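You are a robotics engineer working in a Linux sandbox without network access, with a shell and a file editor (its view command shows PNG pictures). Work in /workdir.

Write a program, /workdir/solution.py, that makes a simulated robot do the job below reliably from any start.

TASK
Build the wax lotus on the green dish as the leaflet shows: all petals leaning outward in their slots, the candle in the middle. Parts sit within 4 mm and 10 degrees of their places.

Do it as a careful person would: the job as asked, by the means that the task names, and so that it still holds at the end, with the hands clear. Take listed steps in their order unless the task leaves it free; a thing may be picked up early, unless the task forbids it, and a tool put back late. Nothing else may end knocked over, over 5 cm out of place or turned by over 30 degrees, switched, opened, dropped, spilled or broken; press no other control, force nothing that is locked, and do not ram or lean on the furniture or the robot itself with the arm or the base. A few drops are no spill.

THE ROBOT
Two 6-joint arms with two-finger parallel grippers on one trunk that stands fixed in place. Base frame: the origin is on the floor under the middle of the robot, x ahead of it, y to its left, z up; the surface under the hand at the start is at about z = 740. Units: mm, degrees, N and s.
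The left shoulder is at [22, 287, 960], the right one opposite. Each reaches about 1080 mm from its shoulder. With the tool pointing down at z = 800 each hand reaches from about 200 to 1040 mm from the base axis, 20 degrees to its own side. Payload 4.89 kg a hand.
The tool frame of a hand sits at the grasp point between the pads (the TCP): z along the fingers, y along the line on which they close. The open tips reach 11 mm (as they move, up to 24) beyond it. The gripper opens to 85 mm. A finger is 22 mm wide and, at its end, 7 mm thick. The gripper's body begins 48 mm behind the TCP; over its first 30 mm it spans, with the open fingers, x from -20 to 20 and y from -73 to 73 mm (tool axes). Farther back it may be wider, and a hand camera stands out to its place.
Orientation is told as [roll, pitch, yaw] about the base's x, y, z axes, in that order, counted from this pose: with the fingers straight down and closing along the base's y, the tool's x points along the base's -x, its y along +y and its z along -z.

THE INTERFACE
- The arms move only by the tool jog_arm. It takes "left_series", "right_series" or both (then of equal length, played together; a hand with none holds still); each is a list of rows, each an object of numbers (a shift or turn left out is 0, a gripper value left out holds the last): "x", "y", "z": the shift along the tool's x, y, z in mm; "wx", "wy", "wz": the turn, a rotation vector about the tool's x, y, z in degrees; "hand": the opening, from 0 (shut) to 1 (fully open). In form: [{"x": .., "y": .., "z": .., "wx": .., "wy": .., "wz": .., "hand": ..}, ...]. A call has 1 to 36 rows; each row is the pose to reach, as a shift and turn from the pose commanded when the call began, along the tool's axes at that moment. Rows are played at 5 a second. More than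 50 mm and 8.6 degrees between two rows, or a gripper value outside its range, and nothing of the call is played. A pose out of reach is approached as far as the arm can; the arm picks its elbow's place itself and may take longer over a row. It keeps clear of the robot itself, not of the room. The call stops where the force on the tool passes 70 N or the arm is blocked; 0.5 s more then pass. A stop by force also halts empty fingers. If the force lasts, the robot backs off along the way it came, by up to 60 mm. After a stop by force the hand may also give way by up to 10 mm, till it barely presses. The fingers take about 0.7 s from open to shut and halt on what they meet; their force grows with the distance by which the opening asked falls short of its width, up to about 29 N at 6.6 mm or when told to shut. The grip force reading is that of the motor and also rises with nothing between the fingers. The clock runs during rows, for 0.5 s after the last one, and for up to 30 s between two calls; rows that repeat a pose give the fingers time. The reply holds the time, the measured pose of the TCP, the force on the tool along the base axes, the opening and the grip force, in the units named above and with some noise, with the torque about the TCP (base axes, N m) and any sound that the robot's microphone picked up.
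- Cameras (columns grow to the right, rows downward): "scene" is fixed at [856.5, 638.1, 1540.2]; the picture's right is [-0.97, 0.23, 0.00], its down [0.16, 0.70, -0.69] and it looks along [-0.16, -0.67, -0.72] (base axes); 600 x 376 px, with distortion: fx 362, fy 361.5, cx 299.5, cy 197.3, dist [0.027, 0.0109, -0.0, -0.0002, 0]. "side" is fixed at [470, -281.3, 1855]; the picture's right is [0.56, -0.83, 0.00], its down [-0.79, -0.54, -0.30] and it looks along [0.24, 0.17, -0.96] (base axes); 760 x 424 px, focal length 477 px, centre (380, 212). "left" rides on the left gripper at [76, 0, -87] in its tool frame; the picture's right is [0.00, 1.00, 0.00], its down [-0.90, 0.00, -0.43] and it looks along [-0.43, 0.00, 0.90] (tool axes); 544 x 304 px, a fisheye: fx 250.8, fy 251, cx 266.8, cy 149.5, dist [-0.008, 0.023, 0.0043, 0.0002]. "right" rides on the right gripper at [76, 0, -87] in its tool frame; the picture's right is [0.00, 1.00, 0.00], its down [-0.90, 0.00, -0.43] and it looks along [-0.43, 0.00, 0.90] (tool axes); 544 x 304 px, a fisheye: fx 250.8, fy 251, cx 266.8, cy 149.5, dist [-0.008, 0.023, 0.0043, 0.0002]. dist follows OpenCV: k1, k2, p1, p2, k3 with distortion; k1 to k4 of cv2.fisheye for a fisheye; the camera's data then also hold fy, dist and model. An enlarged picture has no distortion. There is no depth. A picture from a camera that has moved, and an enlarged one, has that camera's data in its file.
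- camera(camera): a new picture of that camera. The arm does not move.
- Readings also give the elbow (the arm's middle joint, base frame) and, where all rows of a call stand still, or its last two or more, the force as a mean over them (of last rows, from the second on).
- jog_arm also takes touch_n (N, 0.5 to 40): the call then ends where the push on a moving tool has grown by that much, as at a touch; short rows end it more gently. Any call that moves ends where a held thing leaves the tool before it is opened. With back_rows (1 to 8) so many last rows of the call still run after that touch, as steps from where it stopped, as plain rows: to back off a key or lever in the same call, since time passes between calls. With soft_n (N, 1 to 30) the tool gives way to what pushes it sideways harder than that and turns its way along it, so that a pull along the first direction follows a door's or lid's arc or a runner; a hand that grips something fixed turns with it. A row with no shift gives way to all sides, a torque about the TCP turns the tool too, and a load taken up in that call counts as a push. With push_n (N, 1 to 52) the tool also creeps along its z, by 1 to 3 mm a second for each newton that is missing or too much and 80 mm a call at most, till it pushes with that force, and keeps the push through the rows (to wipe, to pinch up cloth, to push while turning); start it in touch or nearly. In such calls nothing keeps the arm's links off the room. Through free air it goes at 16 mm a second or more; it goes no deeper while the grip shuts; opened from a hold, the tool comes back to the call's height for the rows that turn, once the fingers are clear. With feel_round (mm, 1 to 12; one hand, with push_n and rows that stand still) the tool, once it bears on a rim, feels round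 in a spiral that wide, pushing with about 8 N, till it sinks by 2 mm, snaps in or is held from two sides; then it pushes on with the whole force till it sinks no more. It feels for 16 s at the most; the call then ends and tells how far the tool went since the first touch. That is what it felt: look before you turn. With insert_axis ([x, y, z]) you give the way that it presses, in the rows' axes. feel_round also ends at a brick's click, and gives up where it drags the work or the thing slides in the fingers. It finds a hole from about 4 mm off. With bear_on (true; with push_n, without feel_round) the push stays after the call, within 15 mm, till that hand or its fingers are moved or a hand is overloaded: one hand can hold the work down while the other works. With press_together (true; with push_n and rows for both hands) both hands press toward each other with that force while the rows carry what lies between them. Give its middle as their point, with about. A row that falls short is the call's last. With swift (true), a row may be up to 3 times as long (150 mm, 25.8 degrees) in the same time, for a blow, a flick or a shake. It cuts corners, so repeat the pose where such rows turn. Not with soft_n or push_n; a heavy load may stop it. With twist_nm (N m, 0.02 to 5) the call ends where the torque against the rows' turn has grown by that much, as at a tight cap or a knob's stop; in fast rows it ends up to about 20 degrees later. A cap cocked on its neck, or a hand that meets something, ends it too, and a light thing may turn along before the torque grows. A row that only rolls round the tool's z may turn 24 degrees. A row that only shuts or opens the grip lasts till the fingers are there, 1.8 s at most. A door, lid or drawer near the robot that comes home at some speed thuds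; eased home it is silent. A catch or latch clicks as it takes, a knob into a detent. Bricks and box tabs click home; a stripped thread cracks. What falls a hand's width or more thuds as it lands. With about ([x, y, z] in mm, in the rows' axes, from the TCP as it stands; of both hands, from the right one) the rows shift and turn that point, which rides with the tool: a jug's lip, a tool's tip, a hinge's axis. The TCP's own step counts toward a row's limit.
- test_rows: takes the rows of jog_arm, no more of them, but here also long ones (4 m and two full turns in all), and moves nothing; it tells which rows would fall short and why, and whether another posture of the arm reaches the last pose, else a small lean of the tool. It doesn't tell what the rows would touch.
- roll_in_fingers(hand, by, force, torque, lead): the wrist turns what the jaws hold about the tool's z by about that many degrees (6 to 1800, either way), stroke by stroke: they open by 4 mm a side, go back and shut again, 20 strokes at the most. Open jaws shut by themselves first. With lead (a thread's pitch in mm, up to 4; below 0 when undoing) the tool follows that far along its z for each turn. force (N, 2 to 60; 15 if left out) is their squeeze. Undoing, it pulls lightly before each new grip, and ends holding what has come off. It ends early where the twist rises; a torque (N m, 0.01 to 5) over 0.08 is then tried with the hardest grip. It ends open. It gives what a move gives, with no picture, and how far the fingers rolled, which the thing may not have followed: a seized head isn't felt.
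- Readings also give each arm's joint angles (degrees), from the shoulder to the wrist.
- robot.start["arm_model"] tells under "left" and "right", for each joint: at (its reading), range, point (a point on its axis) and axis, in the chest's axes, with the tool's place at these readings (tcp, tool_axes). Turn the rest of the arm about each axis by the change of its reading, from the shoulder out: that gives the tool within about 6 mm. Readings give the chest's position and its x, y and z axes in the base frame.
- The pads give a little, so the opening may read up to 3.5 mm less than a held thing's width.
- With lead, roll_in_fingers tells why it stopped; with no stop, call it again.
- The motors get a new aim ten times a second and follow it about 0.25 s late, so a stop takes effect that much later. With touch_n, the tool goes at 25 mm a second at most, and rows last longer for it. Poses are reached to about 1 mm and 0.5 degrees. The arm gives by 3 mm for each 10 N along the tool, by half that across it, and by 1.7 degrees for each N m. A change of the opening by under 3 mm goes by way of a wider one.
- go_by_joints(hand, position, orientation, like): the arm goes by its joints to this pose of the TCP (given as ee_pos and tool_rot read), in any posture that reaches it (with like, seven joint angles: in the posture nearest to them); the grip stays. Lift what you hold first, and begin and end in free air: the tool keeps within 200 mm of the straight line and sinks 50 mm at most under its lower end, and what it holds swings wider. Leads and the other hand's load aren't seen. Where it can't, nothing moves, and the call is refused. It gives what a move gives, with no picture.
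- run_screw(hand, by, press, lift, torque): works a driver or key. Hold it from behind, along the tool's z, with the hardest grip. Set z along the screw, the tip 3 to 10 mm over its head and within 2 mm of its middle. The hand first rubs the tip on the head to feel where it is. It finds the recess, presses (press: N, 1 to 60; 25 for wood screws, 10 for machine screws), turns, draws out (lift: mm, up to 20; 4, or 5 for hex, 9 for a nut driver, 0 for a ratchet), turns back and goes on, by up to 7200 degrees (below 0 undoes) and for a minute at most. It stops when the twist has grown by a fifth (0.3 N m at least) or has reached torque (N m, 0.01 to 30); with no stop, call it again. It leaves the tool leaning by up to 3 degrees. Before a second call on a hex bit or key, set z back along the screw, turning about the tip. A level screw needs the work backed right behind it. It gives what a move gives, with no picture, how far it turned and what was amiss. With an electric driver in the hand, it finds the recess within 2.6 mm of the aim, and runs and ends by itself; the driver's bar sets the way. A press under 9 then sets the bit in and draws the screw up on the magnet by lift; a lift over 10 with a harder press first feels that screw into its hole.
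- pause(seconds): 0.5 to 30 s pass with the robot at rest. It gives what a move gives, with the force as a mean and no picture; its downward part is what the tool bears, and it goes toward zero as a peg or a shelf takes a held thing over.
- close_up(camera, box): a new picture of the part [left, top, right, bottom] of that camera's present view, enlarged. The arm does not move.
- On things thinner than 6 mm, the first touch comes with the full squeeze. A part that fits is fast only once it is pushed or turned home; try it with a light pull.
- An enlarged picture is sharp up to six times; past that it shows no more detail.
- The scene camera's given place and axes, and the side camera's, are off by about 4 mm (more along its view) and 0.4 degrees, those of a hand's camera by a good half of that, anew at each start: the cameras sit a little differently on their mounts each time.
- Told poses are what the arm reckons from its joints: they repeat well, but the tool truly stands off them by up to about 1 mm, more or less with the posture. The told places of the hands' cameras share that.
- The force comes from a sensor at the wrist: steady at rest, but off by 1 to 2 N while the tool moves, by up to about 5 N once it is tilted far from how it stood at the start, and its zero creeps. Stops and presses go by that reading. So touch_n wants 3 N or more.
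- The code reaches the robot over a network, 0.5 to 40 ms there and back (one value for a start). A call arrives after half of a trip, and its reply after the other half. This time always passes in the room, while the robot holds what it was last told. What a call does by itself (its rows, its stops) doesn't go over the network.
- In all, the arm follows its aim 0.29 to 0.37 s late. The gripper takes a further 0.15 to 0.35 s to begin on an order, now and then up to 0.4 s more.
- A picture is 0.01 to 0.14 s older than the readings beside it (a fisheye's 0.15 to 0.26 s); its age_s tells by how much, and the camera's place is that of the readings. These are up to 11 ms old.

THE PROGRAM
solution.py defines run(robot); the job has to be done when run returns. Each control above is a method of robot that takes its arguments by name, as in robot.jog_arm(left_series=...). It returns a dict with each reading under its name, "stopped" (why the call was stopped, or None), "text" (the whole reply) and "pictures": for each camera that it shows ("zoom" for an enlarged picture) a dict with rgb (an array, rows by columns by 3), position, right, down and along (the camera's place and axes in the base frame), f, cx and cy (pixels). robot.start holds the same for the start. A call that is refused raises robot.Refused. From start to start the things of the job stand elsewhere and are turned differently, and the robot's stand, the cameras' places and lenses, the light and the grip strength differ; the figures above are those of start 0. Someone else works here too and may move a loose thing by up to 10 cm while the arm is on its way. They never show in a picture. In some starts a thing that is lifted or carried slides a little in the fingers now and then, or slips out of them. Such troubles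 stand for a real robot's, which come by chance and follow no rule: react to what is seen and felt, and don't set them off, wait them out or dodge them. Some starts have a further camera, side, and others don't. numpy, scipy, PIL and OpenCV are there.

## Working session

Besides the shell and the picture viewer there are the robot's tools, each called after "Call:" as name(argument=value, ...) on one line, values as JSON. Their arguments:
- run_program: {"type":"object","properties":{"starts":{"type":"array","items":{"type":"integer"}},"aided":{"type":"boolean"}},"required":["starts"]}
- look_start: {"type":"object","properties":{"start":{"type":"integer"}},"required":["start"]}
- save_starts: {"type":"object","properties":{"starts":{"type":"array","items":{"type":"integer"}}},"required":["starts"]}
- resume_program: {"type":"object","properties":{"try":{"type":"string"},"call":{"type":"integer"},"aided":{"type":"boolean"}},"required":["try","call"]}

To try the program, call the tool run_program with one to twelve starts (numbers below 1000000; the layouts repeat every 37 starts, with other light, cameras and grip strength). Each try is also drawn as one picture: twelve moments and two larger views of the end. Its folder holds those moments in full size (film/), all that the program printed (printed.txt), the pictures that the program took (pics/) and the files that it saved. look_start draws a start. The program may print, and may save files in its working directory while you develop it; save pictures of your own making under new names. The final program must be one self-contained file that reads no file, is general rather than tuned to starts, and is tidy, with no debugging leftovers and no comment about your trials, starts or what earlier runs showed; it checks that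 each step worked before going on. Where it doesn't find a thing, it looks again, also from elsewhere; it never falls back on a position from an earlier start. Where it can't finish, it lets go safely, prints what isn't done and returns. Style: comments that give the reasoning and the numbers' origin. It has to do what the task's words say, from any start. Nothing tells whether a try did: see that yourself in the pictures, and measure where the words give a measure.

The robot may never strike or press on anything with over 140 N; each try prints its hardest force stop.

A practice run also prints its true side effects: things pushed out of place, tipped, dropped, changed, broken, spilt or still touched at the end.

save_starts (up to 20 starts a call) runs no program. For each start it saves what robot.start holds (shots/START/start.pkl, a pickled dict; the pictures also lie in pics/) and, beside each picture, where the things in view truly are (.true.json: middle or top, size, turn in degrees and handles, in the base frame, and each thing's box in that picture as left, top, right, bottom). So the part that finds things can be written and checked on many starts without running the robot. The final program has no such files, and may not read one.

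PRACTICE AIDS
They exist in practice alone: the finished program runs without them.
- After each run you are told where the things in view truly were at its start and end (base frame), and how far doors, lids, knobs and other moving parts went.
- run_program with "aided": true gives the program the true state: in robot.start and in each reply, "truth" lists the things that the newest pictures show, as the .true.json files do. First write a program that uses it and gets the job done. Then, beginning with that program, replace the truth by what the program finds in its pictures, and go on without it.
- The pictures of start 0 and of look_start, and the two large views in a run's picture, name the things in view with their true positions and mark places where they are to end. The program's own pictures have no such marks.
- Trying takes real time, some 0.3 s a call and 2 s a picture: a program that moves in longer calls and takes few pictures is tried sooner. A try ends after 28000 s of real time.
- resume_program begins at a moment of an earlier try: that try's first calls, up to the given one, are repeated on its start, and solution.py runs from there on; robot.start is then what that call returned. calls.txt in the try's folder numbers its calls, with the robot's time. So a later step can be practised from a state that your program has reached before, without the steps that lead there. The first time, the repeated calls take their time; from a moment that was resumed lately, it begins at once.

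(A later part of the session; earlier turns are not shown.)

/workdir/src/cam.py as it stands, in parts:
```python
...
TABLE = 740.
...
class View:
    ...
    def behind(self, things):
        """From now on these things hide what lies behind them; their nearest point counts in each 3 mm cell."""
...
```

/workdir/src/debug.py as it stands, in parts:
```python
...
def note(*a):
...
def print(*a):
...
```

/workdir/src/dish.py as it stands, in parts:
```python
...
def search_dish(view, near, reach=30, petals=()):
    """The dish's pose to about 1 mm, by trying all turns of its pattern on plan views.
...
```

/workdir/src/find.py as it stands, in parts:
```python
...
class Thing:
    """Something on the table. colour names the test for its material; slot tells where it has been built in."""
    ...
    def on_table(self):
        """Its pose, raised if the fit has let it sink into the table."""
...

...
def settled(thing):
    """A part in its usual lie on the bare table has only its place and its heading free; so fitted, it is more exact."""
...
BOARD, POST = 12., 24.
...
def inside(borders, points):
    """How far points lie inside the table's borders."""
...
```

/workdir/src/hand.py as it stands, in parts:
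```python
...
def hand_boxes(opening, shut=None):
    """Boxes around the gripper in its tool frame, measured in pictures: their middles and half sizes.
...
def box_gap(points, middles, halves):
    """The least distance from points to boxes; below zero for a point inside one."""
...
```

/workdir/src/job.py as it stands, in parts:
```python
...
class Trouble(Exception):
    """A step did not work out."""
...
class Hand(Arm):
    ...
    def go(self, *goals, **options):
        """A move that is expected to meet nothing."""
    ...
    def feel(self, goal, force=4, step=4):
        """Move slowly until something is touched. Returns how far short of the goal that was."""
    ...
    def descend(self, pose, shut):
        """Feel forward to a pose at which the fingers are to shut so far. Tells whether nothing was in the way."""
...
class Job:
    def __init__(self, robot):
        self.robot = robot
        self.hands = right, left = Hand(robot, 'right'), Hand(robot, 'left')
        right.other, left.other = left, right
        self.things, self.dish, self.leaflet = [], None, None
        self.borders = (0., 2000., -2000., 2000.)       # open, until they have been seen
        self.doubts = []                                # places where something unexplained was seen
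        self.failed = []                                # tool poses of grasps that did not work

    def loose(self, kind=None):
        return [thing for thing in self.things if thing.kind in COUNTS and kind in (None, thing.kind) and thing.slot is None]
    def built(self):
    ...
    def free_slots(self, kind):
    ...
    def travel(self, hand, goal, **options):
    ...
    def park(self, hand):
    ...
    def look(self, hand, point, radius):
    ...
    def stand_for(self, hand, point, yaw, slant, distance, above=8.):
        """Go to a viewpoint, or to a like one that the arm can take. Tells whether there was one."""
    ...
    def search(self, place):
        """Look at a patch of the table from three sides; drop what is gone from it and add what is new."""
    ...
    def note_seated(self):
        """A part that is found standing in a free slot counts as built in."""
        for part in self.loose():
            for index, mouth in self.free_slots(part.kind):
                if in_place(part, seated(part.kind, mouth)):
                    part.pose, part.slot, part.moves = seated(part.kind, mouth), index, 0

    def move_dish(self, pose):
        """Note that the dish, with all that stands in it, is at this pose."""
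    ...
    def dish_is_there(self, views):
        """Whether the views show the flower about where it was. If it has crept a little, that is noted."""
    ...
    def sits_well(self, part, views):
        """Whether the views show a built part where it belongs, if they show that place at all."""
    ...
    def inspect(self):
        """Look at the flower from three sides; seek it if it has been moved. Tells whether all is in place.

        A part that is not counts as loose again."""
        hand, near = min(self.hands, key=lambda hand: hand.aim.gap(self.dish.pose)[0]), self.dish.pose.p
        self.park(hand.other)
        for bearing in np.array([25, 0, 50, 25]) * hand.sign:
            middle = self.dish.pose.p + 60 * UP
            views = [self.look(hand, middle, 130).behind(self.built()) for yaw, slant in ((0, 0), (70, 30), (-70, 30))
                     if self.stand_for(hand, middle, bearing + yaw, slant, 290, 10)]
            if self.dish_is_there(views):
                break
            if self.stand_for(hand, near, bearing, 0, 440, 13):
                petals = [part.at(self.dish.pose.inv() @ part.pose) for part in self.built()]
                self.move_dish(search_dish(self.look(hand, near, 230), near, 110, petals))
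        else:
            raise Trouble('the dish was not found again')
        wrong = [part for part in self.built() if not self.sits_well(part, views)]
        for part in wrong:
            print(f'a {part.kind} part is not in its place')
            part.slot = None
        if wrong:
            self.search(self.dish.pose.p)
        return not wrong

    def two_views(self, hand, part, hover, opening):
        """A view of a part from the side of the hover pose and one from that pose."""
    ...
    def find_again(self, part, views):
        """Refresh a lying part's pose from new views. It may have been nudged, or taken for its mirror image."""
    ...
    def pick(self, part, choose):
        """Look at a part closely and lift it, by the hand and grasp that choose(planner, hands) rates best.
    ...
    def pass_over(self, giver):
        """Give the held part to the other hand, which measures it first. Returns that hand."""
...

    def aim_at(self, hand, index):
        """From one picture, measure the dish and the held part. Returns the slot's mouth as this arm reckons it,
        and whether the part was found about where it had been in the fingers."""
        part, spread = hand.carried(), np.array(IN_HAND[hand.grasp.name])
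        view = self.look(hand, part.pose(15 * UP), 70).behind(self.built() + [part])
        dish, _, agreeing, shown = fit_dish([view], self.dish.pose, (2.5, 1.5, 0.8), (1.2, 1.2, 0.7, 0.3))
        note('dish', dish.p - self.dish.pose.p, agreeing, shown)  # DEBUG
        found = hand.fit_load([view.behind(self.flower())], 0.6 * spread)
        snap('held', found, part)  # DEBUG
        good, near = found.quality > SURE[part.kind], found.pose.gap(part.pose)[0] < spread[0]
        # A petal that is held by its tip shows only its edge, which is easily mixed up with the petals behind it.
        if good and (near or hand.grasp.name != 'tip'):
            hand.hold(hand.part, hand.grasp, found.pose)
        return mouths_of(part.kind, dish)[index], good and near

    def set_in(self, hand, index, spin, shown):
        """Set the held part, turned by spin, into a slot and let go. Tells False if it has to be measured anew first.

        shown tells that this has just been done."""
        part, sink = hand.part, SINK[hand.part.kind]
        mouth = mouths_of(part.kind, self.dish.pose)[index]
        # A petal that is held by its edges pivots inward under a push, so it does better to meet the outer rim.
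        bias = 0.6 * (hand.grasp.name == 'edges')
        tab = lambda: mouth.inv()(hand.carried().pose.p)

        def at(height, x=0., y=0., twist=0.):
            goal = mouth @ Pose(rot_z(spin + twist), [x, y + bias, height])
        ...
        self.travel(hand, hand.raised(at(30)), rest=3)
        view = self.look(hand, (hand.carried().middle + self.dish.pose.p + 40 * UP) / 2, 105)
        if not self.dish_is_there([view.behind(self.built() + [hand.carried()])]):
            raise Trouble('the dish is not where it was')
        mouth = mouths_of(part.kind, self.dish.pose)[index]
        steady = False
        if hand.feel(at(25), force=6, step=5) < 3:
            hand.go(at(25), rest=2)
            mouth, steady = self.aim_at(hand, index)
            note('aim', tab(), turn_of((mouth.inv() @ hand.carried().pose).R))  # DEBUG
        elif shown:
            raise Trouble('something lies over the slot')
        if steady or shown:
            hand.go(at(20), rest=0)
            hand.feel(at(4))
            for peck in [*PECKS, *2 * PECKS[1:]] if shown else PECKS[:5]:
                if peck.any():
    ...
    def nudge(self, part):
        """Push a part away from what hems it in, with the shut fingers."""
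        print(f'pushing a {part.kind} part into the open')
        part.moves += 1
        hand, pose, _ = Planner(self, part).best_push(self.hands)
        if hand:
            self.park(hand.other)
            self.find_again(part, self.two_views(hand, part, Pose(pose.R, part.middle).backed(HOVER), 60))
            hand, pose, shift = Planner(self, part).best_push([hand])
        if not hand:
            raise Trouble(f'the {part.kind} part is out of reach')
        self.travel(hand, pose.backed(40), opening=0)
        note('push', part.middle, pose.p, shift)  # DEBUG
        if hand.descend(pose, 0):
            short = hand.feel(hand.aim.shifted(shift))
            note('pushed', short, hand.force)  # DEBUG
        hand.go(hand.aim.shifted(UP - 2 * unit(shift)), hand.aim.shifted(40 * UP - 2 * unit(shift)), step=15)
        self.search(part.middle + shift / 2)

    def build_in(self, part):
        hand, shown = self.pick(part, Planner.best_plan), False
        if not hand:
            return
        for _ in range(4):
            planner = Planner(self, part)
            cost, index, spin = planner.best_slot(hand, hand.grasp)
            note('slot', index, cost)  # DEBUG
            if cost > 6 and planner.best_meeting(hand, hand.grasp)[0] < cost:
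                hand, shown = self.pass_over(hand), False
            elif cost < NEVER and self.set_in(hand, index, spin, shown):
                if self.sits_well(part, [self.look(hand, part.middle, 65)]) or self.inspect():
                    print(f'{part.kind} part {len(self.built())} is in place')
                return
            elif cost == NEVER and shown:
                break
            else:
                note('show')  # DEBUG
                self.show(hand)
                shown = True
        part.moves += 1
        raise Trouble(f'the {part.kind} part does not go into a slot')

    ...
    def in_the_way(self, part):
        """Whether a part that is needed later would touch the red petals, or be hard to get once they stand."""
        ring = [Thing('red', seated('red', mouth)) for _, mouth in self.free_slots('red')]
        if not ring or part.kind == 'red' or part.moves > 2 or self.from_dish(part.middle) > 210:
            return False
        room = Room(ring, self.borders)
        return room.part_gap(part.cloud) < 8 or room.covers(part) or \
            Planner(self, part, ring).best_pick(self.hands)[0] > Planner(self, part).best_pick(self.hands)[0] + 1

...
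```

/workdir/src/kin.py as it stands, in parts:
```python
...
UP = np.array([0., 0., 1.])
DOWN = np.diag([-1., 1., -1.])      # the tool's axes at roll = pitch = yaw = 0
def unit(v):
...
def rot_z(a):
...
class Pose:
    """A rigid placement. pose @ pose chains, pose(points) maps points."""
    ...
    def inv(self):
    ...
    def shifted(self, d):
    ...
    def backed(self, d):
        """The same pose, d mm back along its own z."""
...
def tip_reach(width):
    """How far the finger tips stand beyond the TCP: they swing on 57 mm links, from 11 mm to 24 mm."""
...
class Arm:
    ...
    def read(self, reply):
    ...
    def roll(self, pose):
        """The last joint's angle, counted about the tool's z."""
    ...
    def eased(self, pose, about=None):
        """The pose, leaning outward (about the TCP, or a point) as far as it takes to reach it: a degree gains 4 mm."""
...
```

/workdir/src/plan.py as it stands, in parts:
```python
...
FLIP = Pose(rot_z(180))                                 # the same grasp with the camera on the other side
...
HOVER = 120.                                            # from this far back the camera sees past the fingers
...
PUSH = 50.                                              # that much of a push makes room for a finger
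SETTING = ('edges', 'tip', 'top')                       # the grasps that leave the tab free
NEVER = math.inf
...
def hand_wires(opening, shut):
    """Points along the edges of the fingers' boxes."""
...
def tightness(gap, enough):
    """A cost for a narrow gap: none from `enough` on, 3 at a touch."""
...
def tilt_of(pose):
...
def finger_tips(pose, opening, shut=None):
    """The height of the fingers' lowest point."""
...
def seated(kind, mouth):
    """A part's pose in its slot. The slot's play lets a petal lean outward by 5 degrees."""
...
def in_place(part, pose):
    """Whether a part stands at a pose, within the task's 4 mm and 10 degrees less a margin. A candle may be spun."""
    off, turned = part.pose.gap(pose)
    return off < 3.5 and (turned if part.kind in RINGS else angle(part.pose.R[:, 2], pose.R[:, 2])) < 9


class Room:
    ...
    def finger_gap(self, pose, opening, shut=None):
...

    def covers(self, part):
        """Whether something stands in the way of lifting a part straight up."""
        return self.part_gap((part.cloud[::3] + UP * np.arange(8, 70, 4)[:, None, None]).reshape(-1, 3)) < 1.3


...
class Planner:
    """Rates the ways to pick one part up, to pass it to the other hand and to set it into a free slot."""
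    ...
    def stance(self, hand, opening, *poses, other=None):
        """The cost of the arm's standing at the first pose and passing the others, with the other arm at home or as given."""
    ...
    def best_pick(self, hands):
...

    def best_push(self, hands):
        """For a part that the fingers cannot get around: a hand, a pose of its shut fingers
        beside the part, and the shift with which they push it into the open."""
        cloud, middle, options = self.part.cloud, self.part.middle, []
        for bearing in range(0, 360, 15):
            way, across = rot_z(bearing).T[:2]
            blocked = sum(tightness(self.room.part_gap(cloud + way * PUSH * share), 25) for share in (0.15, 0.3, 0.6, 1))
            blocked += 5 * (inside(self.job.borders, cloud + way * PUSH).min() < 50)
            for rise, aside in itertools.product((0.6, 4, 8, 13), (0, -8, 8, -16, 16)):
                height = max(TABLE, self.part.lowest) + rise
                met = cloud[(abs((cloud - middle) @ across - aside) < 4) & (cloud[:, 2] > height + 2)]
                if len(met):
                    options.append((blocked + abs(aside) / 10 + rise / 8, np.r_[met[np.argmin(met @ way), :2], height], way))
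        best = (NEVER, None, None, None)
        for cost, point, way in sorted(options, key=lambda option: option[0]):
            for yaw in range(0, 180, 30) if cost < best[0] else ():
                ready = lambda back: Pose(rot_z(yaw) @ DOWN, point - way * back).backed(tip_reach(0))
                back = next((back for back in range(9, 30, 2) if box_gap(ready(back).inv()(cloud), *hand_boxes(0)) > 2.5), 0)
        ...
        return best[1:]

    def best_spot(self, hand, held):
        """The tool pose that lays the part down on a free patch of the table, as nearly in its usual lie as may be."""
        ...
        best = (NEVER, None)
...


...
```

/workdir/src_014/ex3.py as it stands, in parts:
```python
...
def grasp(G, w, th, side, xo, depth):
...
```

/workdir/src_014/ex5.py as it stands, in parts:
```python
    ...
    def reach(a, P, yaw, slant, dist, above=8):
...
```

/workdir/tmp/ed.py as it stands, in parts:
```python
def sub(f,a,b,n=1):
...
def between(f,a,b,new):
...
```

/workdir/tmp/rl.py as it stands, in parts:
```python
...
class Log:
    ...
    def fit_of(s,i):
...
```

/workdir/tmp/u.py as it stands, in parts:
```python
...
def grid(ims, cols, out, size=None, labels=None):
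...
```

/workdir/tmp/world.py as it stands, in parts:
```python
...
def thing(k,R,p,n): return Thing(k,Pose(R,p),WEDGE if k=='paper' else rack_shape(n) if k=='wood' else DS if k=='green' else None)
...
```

```bash
cd /workdir; grep -n "c7[3-9][0-9] \|c8[0-7][0-9] " runs/017_start19/log.txt | cut -c1-170; RAW=1 S=400 C=3 python tmp/rl.py 017_start19 235 236 237 239 258 261
```

```text
412:  1645  2609 c730 seated white q 0.76 views [232] moved [-0.2 -0.3  0.6] [-0.1  0.9 -0.4] up [-0.1 -0.9 10. ] low 29.94
413:  1645  2609 c730 ## white part 18 is in place
414:  1645  2610 c730 ## laying a white part down elsewhere
415:  1657  2622 c735 found white q 0.80 views [233, 234] moved [-0.5 -0.2  0.2] [-0.7  0.4  3.2] up [-0.6 -9.8  1.7] low -0.09
416:  1657  2623 c735 settled 0.76 [-0.  -9.8  1.8] -0.43
417:  1657  2623 c735 pick white [ 866.2 -433.4  744.3] right ends cost 3.43 tilt 0.37 theta 79.14
418:  1662  2627 c737 table -0.53
419:  1666  2630 c739 closed ends 0.72 68.40 68.04 [ 1.8 -1.4  2.3]
420:  1670  2637 c742 held white q 0.79 views [235] moved [ 1.2  2.9 -0.3] [ 1.7 -0.1  1.8] up [-0.3 -9.8  2.1] low 111.53
421:  1670  2641 c743 STOP stopped in row 14 (right hand): the held thing left the tool; the commanded pose is now the measured one
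422:  1673  2641 c743 ## trouble: the white part has left the fingers
423:  1689  2660 c751 searched [ 521.5 -163.6  755. ] {'red': 0, 'pink': 1, 'white': 1, 'candle': 1}
424:  1689  2680 c751 ## laying a white part down elsewhere
425:  1729  2721 c756 found white q 0.92 views [239, 240] moved [0.4 0.9 0.3] [ 0.5 -0.3  0.6] up [ 0.  -0.8 10. ] low 29.65
426:  1729  2721 c756 settled 0.92 [ 0.  -0.8 10. ] 29.65
427:  1729  2730 c756 pick white [725.  -63.2 802.9] left edges cost 4.87 tilt 4.49 theta 0.00
428:  1744  2745 c759 closed edges 0.87 31.60 32.00 [ 0.5 -0.9  0.9]
429:  1749  2753 c762 held white q 0.48 views [241] moved [-0.3 -2.8 -1.4] [-0.   0.5 -0.4] up [ 0.  -0.8 10. ] low 113.59
430:  1755  2762 c764 put down [503.1  57.4 776.4] 5.02
431:  1771  2780 c772 searched [521.2  74.9 755. ] {'red': 0, 'pink': 1, 'white': 2, 'candle': 1}
432:  1787  2798 c779 searched [750.8 -44.8 755. ] {'red': 0, 'pink': 0, 'white': 2, 'candle': 1}
433:  1796  2812 c783 found white q 0.77 views [248, 249] moved [-0.6 -3.3  0.5] [-2.1  0.1  3.5] up [ 0.1  9.6 -2.7] low -0.93
434:  1796  2812 c783 settled 0.77 [ 0.1  9.6 -2.7] -0.93
435:  1796  2814 c783 pick white [524.7 -93.4 744.8] right collar cost 4.78 tilt 5.95 theta 100.00
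436:  1802  2819 c785 table -0.18
437:  1806  2822 c787 closed collar 0.41 14.80 15.00 [ 1.  -0.7 -0.5]
438:  1810  2829 c790 held white q 0.41 views [250] moved [ 0.2 -0.1 -0. ] [-2.7 -4.1 -2.9] up [-0.6  9.7 -2.3] low 116.29
439:  1810  2829 c790 slot None inf
440:  1810  2832 c790 meeting 0.73 tip 10.47
441:  1825  2853 c796 held white q 0.69 views [251, 252, 253] moved [-0.4 -0.4  0.4] [2.3 4.1 3.2] up [-0.4  8.3  5.6] low 140.44
442:  1831  2861 c799 closed tip 0.68 5.20 5.00 [ 0.8 -0.4  0.4]
443:  1836  2871 c803 held white q 0.57 views [254, 255] moved [-0.3  4.8 -1. ] [ 4.4 -0.1 -0.2] up [-0.5  8.7  5. ] low 143.57
444:  1839  2875 c804 slot 3 0.18
445:  1843  2882 c806 flower 93 168 0.64 [ 0.1 -0.   0.1]
446:  1848  2889 c809 dish [ 0.2  0.1 -0.3] 86 144
447:  1848  2889 c809 held white q 0.57 views [257] moved [-0.5 -4.3  0.6] [-4.1  0.6 -0. ] up [-0.1 -0.8 10. ] low 66.14
448:  1848  2889 c809 aim [ 0.1 -0.2 25. ] [-0.2 -0.1 -0.2]
449:  1850  2894 c810 show
450:  1860  2909 c814 held white q 0.56 views [258, 259] moved [-1.5 -3.6  0.9] [-3.5  0.4  0.7] up [-0.1 -6.3  7.8] low 141.42
451:  1863  2913 c815 slot 3 0.11
452:  1868  2922 c817 flower 103 173 0.58 [0.1 0.1 0. ]
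453:  1872  2930 c820 dish [0.1 0.2 0.1] 92 155
454:  1872  2930 c820 held white q 0.48 views [261] moved [-4.2 -0.5  0. ] [-0.3  3.2 -0.5] up [-0.6 -0.  10. ] low 65.74
455:  1872  2930 c820 aim [-0.3  0.6 24.9] [ 0.1  0.1 -0.3]
456:  1876  2936 c823 down 0.00 0.00 -2.28 0.00 [ 1.  -0.5  0.7]
457:  1878  2940 c825 down 0.00 1.00 -2.19 0.00 [ 1.1 -0.8  0.7]
458:  1881  2945 c827 down 0.00 -1.00 -2.00 0.00 [0.9 0.5 0.7]
459:  1883  2950 c829 down 1.20 0.00 -2.09 0.00 [0.7 0.2 1.7]
460:  1886  2957 c831 down -1.20 0.00 -2.28 0.00 [ 1.1 -0.5  1.5]
461:  1888  2961 c833 down 0.00 0.00 -2.10 3.50 [0.5 0.1 1.6]
462:  1891  2966 c835 down 0.00 0.00 -2.15 -3.50 [ 0.8 -0.5  1.3]
463:  1893  2970 c837 down 0.00 2.00 -2.08 0.00 [ 1.1 -0.5  1.4]
464:  1896  2975 c839 down 0.00 -2.00 -2.25 0.00 [ 0.9 -0.1  1.5]
465:  1898  2979 c841 down 2.40 0.00 -0.74 0.00 [0.5 0.3 0.4]
466:  1901  2986 c843 down -2.40 0.00 -2.25 0.00 [0.3 0.1 1.6]
467:  1903  2991 c845 down 0.00 0.00 -2.12 7.00 [ 0.8 -0.4  1. ]
468:  1906  2995 c847 down 0.00 0.00 -2.05 -7.00 [ 0.4 -0.6  1.2]
469:  1909  2999 c848 show
470:  1917  3012 c852 held white q 0.56 views [262, 263] moved [-4.8 -0.9 -0.9] [-0.4  3.   0.2] up [-0.5 -6.3  7.8] low 139.83
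471:  1920  3015 c853 slot 3 0.11
472:  1925  3023 c855 flower 89 168 0.57 [0.1 0.2 0.1]
473:  1929  3030 c858 dish [-0.1  0.   0. ] 88 158
474:  1929  3030 c858 held white q 0.50 views [265] moved [-0.2  0.1 -0.4] [0.2 0.1 0.1] up [-0.1 -0.  10. ] low 65.63
475:  1929  3030 c858 aim [-0.6 -0.2 24.6] [-0.1  0.4 -0.4]
476:  1935  3040 c861 down 0.00 0.00 10.43 0.00 [0.9 0.2 1.1]
477:  1935  3041 c862 dish [ 0.2  0.  -0.2] 60 126
478:  1935  3041 c862 held white q 0.45 views [266] moved [ 0.3  0.1 -0.2] [ 0.2 -0.4  0.1] up [ 0.1 -0.  10. ] low 30.39
479:  1935  3041 c862 in [  0.2   0.3 -10.3] [-0.2 -0.6  0.2]
480:  1939  3048 c865 seated white q 0.78 views [267] moved [-0.5  0.3  0.5] [ 0.3  0.6 -0.1] up [-0.1 -0.8 10. ] low 29.87
481:  1939  3048 c865 ## white part 18 is in place
482:  1954  3065 c870 found white q 0.93 views [268, 269] moved [-0.2  1.7  0.1] [ 0.8  0.4 -0. ] up [-0.  -9.8  2. ] low -1.68
483:  1954  3065 c870 settled 0.91 [ 0.  -9.8  1.8] -0.76
484:  1954  3066 c870 pick white [513.4  67.8 744.3] right edges cost 3.97 tilt 0.50 theta 80.00
485:  1960  3070 c872 table 0.08
486:  1963  3073 c874 closed edges 0.46 31.60 32.00 [ 1.6 -1.4 -0.2]
487:  1967  3081 c877 held white q 0.67 views [270] moved [-0.1  2.5 -1.6] [-0.9  0.1 -0.4] up [ 0.1 -9.9  1.7] low 112.21
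488:  1967  3081 c877 slot None inf
489:  1967  3081 c877 meeting 1.45 tip 10.47
```

View /workdir/tmp/o.png

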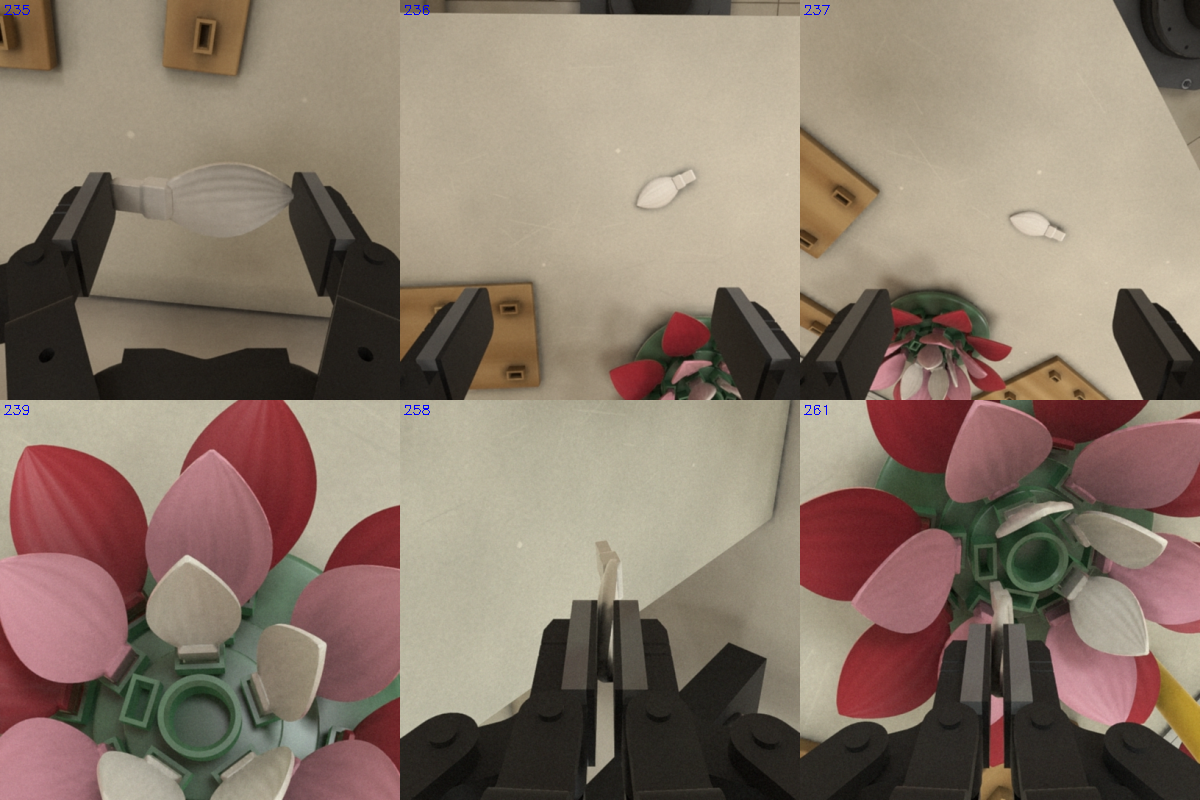

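```bash
cd /workdir; for r in runs/017_start*; do echo == $r; grep -E "held|show|down |closed" $r/log.txt | grep -B2 -A4 " show" | awk '{ $1="";$2=""; print}' | sed -e 's/views \[[^]]*\]//' -e 's/ up .*//' | grep -v "^--" | cut -c1-100 ; done | head -150; sed -n 285,349p src/find.py
```

```text
== runs/017_start14
== runs/017_start17
  c296 held red q 0.80  moved [ 0.1 -1.3 0.2] [-0.8 -0.1 0.2]
  c302 held red q 0.66  moved [-0.1 0.1 -0.2] [ 0.2 0.1 -0.3]
  c303 show
  c307 held red q 0.91  moved [ 0. -0.1 -0.2] [ 0.1 -0. -0. ]
  c313 held red q 0.64  moved [-0.1 0.2 -0. ] [ 0.1 0.1 -0.2]
  c316 down 0.00 0.00 11.76 0.00 [ 3.4 -0.2 -0.5]
  c317 held red q 0.48  moved [-0.1 -1. 0.6] [-1.4 -0. -0.3]
 
  c561 held white q 0.61  moved [ 0.1 0.6 -0.1] [ 0.2 0.1 -0.1]
  c567 held white q 0.52  moved [-2.6 0.2 0.3] [ 0.2 2.3 -0.3]
  c568 show
  c572 held white q 0.57  moved [-2.3 0.5 0.7] [ 0.4 -0.2 0.9]
  c578 held white q 0.51  moved [-0.1 0.1 -0.2] [ 0.1 -0.1 0.1]
  c581 down 0.00 0.00 10.75 0.00 [-0.6 0.3 1.1]
  c582 held white q 0.51  moved [ 0. 0.2 -0.1] [ 0.2 -0.1 0.1]
== runs/017_start19
  c114 held red q 0.90  moved [ 0.1 -1.3 -0.1] [-0.9 -0.2 -0. ]
  c121 held red q 0.73  moved [1.8 0.9 1.9] [ 0.1 -1.2 2.4]
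  c122 show
  c126 held red q 0.89  moved [1.7 0.5 0.7] [0.6 0.9 5.1]
  c132 held red q 0.89  moved [-0. -0.3 -0.2] [-0.4 0.7 0.9]
  c135 down 0.00 0.00 12.31 0.00 [-0.9 -0.4 3.9]
  c136 held red q 0.88  moved [-0.1 0.4 0. ] [0.7 0.2 0.2]
 
  c577 held white q 0.53  moved [-0.1 -2.3 -0. ] [-2.3 0.2 -0. ]
  c583 held white q 0.41  moved [ 0.5 2.4 -0.7] [ 2.1 -0.7 0.4]
  c584 show
  c588 held white q 0.60  moved [ 0.5 2.7 -0.3] [ 2.3 -1.3 -0.1]
  c594 held white q 0.55  moved [-3. -0.2 -0.5] [-0.1 2.2 -0.5]
  c597 down 0.00 0.00 -0.70 0.00 [ 0.8 -0.7 1.1]
  c599 down 0.00 1.00 -0.72 0.00 [ 0.7 -0.3 0.6]
 
  c667 held white q 0.58  moved [ 0.8 -2.5 0.8] [-2.5 0.1 -0.1]
  c673 held white q 0.46  moved [-1.3 3.1 -0.4] [ 3. 1.7 -0.3]
  c674 show
  c678 held white q 0.55  moved [-1.3 3.4 -0.5] [ 3. 0.6 -0.6]
  c684 held white q 0.44  moved [ 0.5 -0.1 -0.6] [-0.1 -1.1 0.1]
  c687 down 0.00 0.00 10.39 0.00 [ 0.4 -0.7 1.5]
  c688 held white q 0.53  moved [ 0.2 0. -0.1] [-0.1 -0.4 0. ]
 
  c803 held white q 0.57  moved [-0.3 4.8 -1. ] [ 4.4 -0.1 -0.2]
  c809 held white q 0.57  moved [-0.5 -4.3 0.6] [-4.1 0.6 -0. ]
  c810 show
  c814 held white q 0.56  moved [-1.5 -3.6 0.9] [-3.5 0.4 0.7]
  c820 held white q 0.48  moved [-4.2 -0.5 0. ] [-0.3 3.2 -0.5]
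  c823 down 0.00 0.00 -2.28 0.00 [ 1. -0.5 0.7]
  c825 down 0.00 1.00 -2.19 0.00 [ 1.1 -0.8 0.7]
 
  c845 down 0.00 0.00 -2.12 7.00 [ 0.8 -0.4 1. ]
  c847 down 0.00 0.00 -2.05 -7.00 [ 0.4 -0.6 1.2]
  c848 show
  c852 held white q 0.56  moved [-4.8 -0.9 -0.9] [-0.4 3. 0.2]
  c858 held white q 0.50  moved [-0.2 0.1 -0.4] [0.2 0.1 0.1]
  c861 down 0.00 0.00 10.43 0.00 [0.9 0.2 1.1]
  c862 held white q 0.45  moved [ 0.3 0.1 -0.2] [ 0.2 -0.4 0.1]
 
  c890 held white q 0.59  moved [-0.5 -2. 0.5] [-2.1 0.2 0. ]
  c896 held white q 0.46  moved [-1.4 3.3 -0.9] [3.1 0.3 0.1]
  c897 show
  c901 held white q 0.60  moved [-1.8 3.6 0.3] [ 3.2 -0.3 0.4]
  c907 held white q 0.43  moved [-0.2 0.1 -0.1] [0.1 0. 0.1]
  c910 down 0.00 0.00 10.52 0.00 [ 0.7 -0.3 1.4]
  c911 held white q 0.33  moved [-0.1 0.1 -0. ] [ 0.2 -0. 0.1]
== runs/017_start2
== runs/017_start4
== runs/017_start5
== runs/017_start6
== runs/017_start9
  c233 held red q 0.89  moved [-2.1 0. -0.5] [-0.7 4.6 3.6]
  c238 held red q 0.95  moved [-2.4 0.3 0.8] [2.2 5.3 4.7]
  c239 show
  c240 STOP stopped in row 16 (left hand): the held thing left the tool; the commanded pose is now t
  c255 closed collar 0.30 14.80 15.00 [-1.1 0.8 -0.5]
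  c258 held red q 0.92  moved [ 0.1 -0.9 1.3] [-0.4 0. 0. ]
  c264 held red q 0.93  moved [ 0.1 1.2 -1.1] [1.1 0.1 0.2]
 
  c658 held white q 0.61  moved [-0.1 1.4 -1.9] [0. 0.3 0.2]
  c665 held white q 0.69  moved [ 0. -1. 2.6] [-3.2 0. 0.2]
  c666 show
  c671 held white q 0.67  moved [ 0. -0.4 2.2] [-0.9 0.1 1.1]
  c678 held white q 0.69  moved [ 0.1 -0.3 -0.1] [-0.6 -0.1 0. ]
  c681 down 0.00 0.00 12.48 0.00 [-0.4 1.5 0.1]
  c682 held white q 0.55  moved [-0.3 -0.3 -0.1] [-0.8 0.4 0.1]
            found = (off > least) & (drop > 0.1)
            borders.append(places.mean() + way * off[found].min(initial=off.max()))
    return borders


def inside(borders, points):
    """How far points lie inside the table's borders."""
    x, y = points[..., 0], points[..., 1]
    return np.minimum.reduce([x - borders[0], borders[1] - x, y - borders[2], borders[3] - y])


COUNTS = {'red': 8, 'pink': 6, 'white': 5, 'candle': 1}
GOOD = 0.55                                             # a right fit rates 0.65 to 0.95, a wrong one below 0.5


def blobs(kind, view, things, borders):
    """Patches of a part's colour on the table that no known thing explains, as masks; whole ones first."""
    scale = view.scale(view.lift(view.centre, TABLE))
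    mask = view.share(kind) > 0.5
    for thing in things:
        if thing.kind in (kind, 'paper') or (thing.kind, kind) == ('red', 'pink'):
            mask &= ~thing.mask(view, 6 if thing.kind == 'paper' else 2.5)
    size = max(2, round(2.5 * scale))
    count, labels = cv2.connectedComponents(cv2.morphologyEx(np.uint8(mask), cv2.MORPH_OPEN, np.ones((size, size))))
    found = []
    for k in np.nonzero(np.bincount(labels.ravel())[1:] > 60 * scale ** 2)[0] + 1:
        points = view.meet(np.argwhere(labels == k)[::7, ::-1])
        middle, shown = points.mean(0), view.shows(points, 4).mean()
        area = 7 * len(points) * shown / view.scale(middle) ** 2
        if area > 170 and inside(borders, middle) > 28:
            whole = view.shows(middle + (points - middle) * 1.25, 4).mean()
            found.append((whole - unit(middle - view.pose.p)[2] / 2, middle, labels == k))
    return found


def discover(views, things, borders):
    """Add the parts that the views show to things. Returns the places of patches that stayed unexplained."""
    puzzles = []
    for kind in COUNTS:
        tried = []
        while True:
            fresh = lambda view, middle: not any(view is v and np.linalg.norm(middle - m) < 8 for v, m in tried) and \
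                sum(np.linalg.norm(middle - m) < 20 for _, m in tried) < 3
            queue = sorted(((*blob, view) for view in views for blob in blobs(kind, view, things, borders)
                            if fresh(view, blob[1])), key=lambda blob: -blob[0])
            done = []
            for _, middle, blob, view in queue:
                if all(np.linalg.norm(middle - other) > 75 for other in done):
                    thing = identify(kind, view, blob, views)
                    if thing and thing.quality > GOOD and not any(overlap(thing, other) for other in things):
                        things.append(Thing(kind, thing.on_table()))
                    else:
                        tried.append((view, middle))
                    done.append(middle)
            if not done:
                break
        puzzles += [(kind, middle) for view in views for _, middle, _ in blobs(kind, view, things, borders)]
    return puzzles


def overlap(a, b):
    """Whether two fits claim the same part."""
    if a.kind != b.kind or np.linalg.norm(a.middle - b.middle) > 60:
        return False
    return (cKDTree(b.cloud).query(a.pose(a.shape.few))[0] < 3).mean() > 0.5
```

```bash
cd /workdir/tmp; cat ed.py; cat > e8.py <<'E'
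from ed import *
sub('plan','''    off, turned = part.pose.gap(pose)
    return off < 3.5 and''','''    off, turned = part.pose.gap(pose)
    off = min(off, np.linalg.norm(part.middle - part.at(pose).middle))      # in the flower the tab is often hidden
    return off < 3.5 and''')
sub('plan','''    def covers(self, part):''','''    def nearness(self, points, reach):
        """From 0, where nothing is within reach of the points, to 1, where all of them touch something."""
        return 1 - np.minimum(self.tree.query(points, distance_upper_bound=reach)[0], reach).mean() / reach

    def covers(self, part):''')
between('plan','    def best_push(self, hands):','    def best_spot(self','''    def pushes(self):
        """Ways to push the part: (cost, place of the finger tips' first touch, direction, the fingers' heading, length)."""
        job, cloud, middle = self.job, self.part.cloud, self.part.middle
        few, wedged = cloud[::4], self.room.nearness(cloud[::4], 4)
        for bearing, length in itertools.product(range(0, 360, 10), (PUSH, PUSH / 2)):
            way, across = rot_z(bearing).T[:2]
            end = middle + way * length
            # The part should not run into things, and should end in the open and within an upright tool's reach.
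            cost = 60 * max(0, *(self.room.nearness(few + way * along, 4) - wedged for along in np.arange(8, length + 1, 8)))
            cost += 10 * self.room.nearness(few + way * length, 30) + 5 * (inside(job.borders, end) < 85) + 25 / length
            cost += max(0, min(np.linalg.norm((end - hand.base)[:2]) for hand in job.hands) - UPRIGHT_REACH) / 12
            # The tips go just over the table or a rack's board; higher up they ride over a petal and pin it down.
            for height, aside, (heading, half) in itertools.product(TABLE + 1.4 + np.array([0, BOARD / 2, BOARD]),
                                                                    range(-20, 21, 4), ((0, 7), (90, 11))):
                ahead = cloud[(abs((cloud - middle) @ across - aside) < half - 2) & (cloud[:, 2] > height + 2.5)]
                if len(ahead):
                    first = ahead[np.argmin(ahead @ way)]
                    point = np.r_[(middle + across * aside + way * ((first - middle) @ way))[:2], height]
                    tried = sum(np.linalg.norm(point - other) < 20 and way @ before > 0.85 for other, before in job.pushed)
                    yield cost + abs((first - middle) @ across) / 8 + abs(aside) / 20 + (11 - half) / 10 + 1.5 * tried + \\
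                        max(0, height - self.part.lowest) / 8, point, way, bearing + heading, length

    def best_push(self, hands):
        """For a part that the fingers cannot get around: a hand, a pose of its shut fingers
        beside the part, the shift with which they push it into the open, and where they meet it."""
        best, cloud = (NEVER, None, None, None, None), self.part.cloud
        for cost, point, way, heading, length in sorted(self.pushes(), key=lambda option: option[0]):
            if cost >= best[0]:
                break
            ready = lambda back: Pose(rot_z(heading) @ DOWN, point - way * back).backed(tip_reach(0))
            back = next((back for back in range(9, 30, 2) if box_gap(ready(back).inv()(cloud), *hand_boxes(0)) > 2), 0)
            gap = back and self.room.finger_gap(ready(back), 0)
            # On their way the fingers may graze things, which are all loose.
            if gap < 0.5 or any(self.room.finger_gap(ready(at), 0) < -2 for at in range(back, 9 - int(length), -8)):
                continue
            shift = way * (length + back - 9)
            for hand, flip in itertools.product(hands, (Pose(), FLIP)):
                lean = max((hand.eased((ready(back) @ flip).shifted(shift * t), point) for t in (0, 1)), key=tilt_of)
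                pose = Pose(lean.R, point - way * back).backed(tip_reach(0))
                pose = pose.shifted(UP * (point[2] - finger_tips(pose, 0)))
                total = cost + tightness(gap, 3) + tilt_of(pose) / 15 + abs(hand.roll(pose) - hand.roll(hand.aim)) / 300
                if total < best[0]:
                    total += self.stance(hand, 0, hand.eased(pose), pose.shifted(shift), pose.backed(HOVER))
                    best = min(best, (total, hand, pose, shift, point), key=lambda option: option[0])
        return best[1:]

''')
sub('plan','''SETTING = (''','''UPRIGHT_REACH = 890.                                    # 30 mm less than the farthest point of the table that an upright tool gets to
SETTING = (''')
between('job','        hand, pose, _ = Planner(self, part).best_push(self.hands)','    def build_in(self','''        hand, pose, *_ = Planner(self, part).best_push(self.hands)
        if hand:
            self.park(hand.other)
            self.find_again(part, self.two_views(hand, part, hand.eased(Pose(pose.R, part.middle).backed(HOVER)), 60))
            hand, pose, shift, point = Planner(self, part).best_push([hand])
        if not hand:
            raise Trouble(f'the {part.kind} part is out of reach')
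        self.pushed.append((point, unit(shift)))
        self.travel(hand, pose.backed(40), opening=0)
        note('push', part.middle, pose.p, shift)  # DEBUG
        if hand.descend(pose, 0):
            short = hand.feel(hand.aim.shifted(shift), force=9)     # more than a finger's rubbing on the table
            note('pushed', short, hand.force, hand.pose.p)  # DEBUG
        hand.go(hand.aim.shifted(UP - 2 * unit(shift)), hand.aim.shifted(40 * UP - 2 * unit(shift)), step=15)
        self.search(part.middle + shift / 2)

''')
sub('job','''        self.failed = []                                # tool poses of grasps that did not work
''','''        self.failed = []                                # tool poses of grasps that did not work
        self.pushed = []                                # places and directions of earlier pushes
''')
sub('job','''        """A part that is found standing in a free slot counts as built in."""
        for part in self.loose():
            for index, mouth in self.free_slots(part.kind):
                if in_place(part, seated(part.kind, mouth)):
                    part.pose, part.slot, part.moves = seated(part.kind, mouth), index, 0
''','''        """A part that is found standing in a free slot counts as built in. One too many of its kind is a false find."""
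        for part in self.loose():
            for index, mouth in self.free_slots(part.kind):
                if in_place(part, seated(part.kind, mouth)):
                    part.pose, part.slot, part.moves = seated(part.kind, mouth), index, 0
        self.things = [thing for thing in self.things if thing not in self.loose() or self.free_slots(thing.kind)]
''')
between('job','        A part that is not counts as loose again."""','        for part in wrong:','''        A part that is not, in a second set of views as well, counts as loose again."""
        hand, near = min(self.hands, key=lambda hand: hand.aim.gap(self.dish.pose)[0]), self.dish.pose.p
        self.park(hand.other)
        wrong, verdicts = self.built(), 0
        for bearing in np.array([25, -15, 55, 5, 40]) * hand.sign:
            middle = self.dish.pose.p + 60 * UP
            views = [self.look(hand, middle, 130).behind(self.built()) for yaw, slant in ((0, 0), (70, 30), (-70, 30))
                     if self.stand_for(hand, middle, bearing + yaw, slant, 290, 10)]
            if self.dish_is_there(views):
                wrong, verdicts = [part for part in wrong if not self.sits_well(part, views)], verdicts + 1
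                if not wrong or verdicts == 2:
                    break
            elif self.stand_for(hand, near, bearing, 0, 440, 13):
                petals = [part.at(self.dish.pose.inv() @ part.pose) for part in self.built()]
                self.move_dish(search_dish(self.look(hand, near, 230), near, 110, petals))
        if not verdicts:
            raise Trouble('the dish was not found again')
''')
sub('job','''    def aim_at(self, hand, index):''','''    def aim_at(self, hand, index, wary=True):''')
sub('job','''        if good and (near or hand.grasp.name != 'tip'):''','''        if good and (near or hand.grasp.name != 'tip' or not wary):''')
sub('job','''        shown tells that this has just been done."""''','''        shown tells how often that has been done. The first time after, a slide on the way here is believed."""''')
sub('job','''            mouth, steady = self.aim_at(hand, index)''','''            mouth, steady = self.aim_at(hand, index, wary=shown != 1)''')
sub('job','''self.pick(part, Planner.best_plan), False''','''self.pick(part, Planner.best_plan), 0''')
sub('job','''self.pass_over(hand), False''','''self.pass_over(hand), 0''')
sub('job','''                shown = True''','''                shown += 1''')
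sub('job','''Planner(self, part, ring).best_pick(self.hands)[0] > Planner(self, part).best_pick(self.hands)[0] + 1''','''Planner(self, part, ring).best_pick(self.hands)[0] > min(5.5, Planner(self, part).best_pick(self.hands)[0] + 1)''')
E
python e8.py; cd ..; cat > tmp/pushes.py <<'E'
from rl import *
import re,glob
cases=[('017_start17',85),('017_start17',218),('017_start17',536),('017_start4',82),('017_start4',232),('017_start4',251),('017_start19',158),('017_start5',94)]
for r in sorted(glob.glob('/workdir/runs/016_start*')):
    t=open(r+'/log.txt').read().split('\n');seen=[]
    for k,l in enumerate(t):
        if '## pushing' in l and k+1<len(t) and (m:=re.search(r'views \[(\d+)',t[k+1])):
            if not seen or int(m[1])-seen[-1]>25: cases.append((r.split('/')[-1],int(m[1])))
            seen.append(int(m[1]))
ims=[];labs=[]
for run,i in cases[:16]:
    L=Log(run);job=L.job(i);f=L.fit_of(i)
    if f:
        th=Thing(f[2],Pose(*f[4]));part=min(job.loose(f[2]),key=lambda p:np.linalg.norm(p.middle-th.middle));part.pose=settled(th).on_table() if 0 else th.on_table()
    else: part=job.loose('white')[0]
    t0=time.time();hand,pose,shift,point=Planner(job,part).best_push(job.hands)
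    im=np.full((320,320,3),255,np.uint8);c=part.middle;z=1.6
    px=lambda p:np.round(np.c_[160-(p[:,1]-c[1])*z,160-(p[:,0]-c[0])*z]).astype(int)
    for t in job.things:
        cl=t.cloud;cl=cl[np.argsort(cl[:,2])];cl=cl[cl[:,2]<800]
        for (u,v),h in zip(px(cl),cl[:,2]):
            k=int(max(0,220-(h-740)*7));cv2.circle(im,(int(u),int(v)),2,(255,k,k) if t is part else (k,k,k),-1)
    if hand:
        w=pose(hand_wires(0,0)[:216]);
        for u,v in px(w): cv2.circle(im,(int(u),int(v)),1,(0,160,0),-1)
        a,b=px(np.array([point,point+shift]));cv2.arrowedLine(im,tuple(map(int,a)),tuple(map(int,b)),(255,0,255),1)
    print(run,i,part.kind,part.middle,hand and (hand.side,point,shift,round(tilt_of(pose))),round(time.time()-t0,1))
    ims.append(im[...,::-1].copy());labs.append(f'{run} {i} '+(f'h{point[2]-740:.0f}' if hand else 'none'))
grid(ims,4,'/workdir/tmp/o.png',labels=labs)
E
python tmp/pushes.py
```

```text
def sub(f,a,b,n=1):
    f='/workdir/src/'+f+'.py';s=open(f).read();assert s.count(a)>=1,(f,a);assert n==0 or s.count(a)==1,(f,a,'twice');open(f,'w').write(s.replace(a,b))
def between(f,a,b,new):
    "replace from the start of a up to (not including) b"
    f='/workdir/src/'+f+'.py';s=open(f).read();i=s.index(a);j=s.index(b,i) if b else len(s);open(f,'w').write(s[:i]+new+s[j:])
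017_start17 85 red [887.7 246.6 759.3] ('left', array([861.7, 228.6, 753.4]), array([54.5, 19.8,  0. ]), 0) 2.4
017_start17 218 white [924.5  34.4 744.4] ('left', array([924.4,  50.3, 741.4]), array([-16.5, -28.6,   0. ]), 6) 4.8
017_start17 536 white [920.8  19.  744. ] ('left', array([923.5,  34.7, 741.4]), array([-21.2, -25.3,   0. ]), 7) 5.7
017_start4 82 red [532.4 316.2 758.3] ('left', array([539. , 301.4, 753.4]), array([-11.5,  65. ,   0. ]), 0) 9.5
017_start4 232 white [ 784.6 -172.9  745.4] ('left', array([ 784.6, -207.3,  741.4]), array([ 0., 58.,  0.]), 12) 2.6
017_start4 251 white [ 784.5 -157.8  744.3] ('left', array([ 784.5, -192. ,  741.4]), array([ 0., 58.,  0.]), 10) 2.7
017_start19 158 pink [1019.3 -257.1  748.4] ('right', array([1024.3, -280.2,  741.4]), array([-54.5,  19.8,   0. ]), 17) 29.5
017_start5 94 red [773.5 122.2 758.7] ('left', array([760.3, 121.6, 753.4]), array([52.1, 43.7,  0. ]), 0) 5.5
016_start0 94 red [669.1 257.1 758.1] ('left', array([690.4, 273.1, 753.4]), array([-57.1, -10.1,   0. ]), 0) 13.8
016_start1 533 white [ 898.1 -323.2  746.4] ('right', array([ 904.1, -358.3,  741.4]), array([10.1, 57.1,  0. ]), 0) 6.9
016_start17 83 red [887.5 247.4 759.3] ('left', array([861.8, 229.5, 753.4]), array([54.5, 19.8,  0. ]), 0) 2.5
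016_start19 151 pink [1019.1 -256.9  748.5] ('right', array([1023.5, -279.8,  741.4]), array([-56.4,  20.5,   0. ]), 17) 28.4
016_start19 202 white [ 921.6 -182.8  744.1] ('right', array([ 915.3, -170. ,  741.4]), array([  9.7, -55.1,   0. ]), 0) 0.5
```

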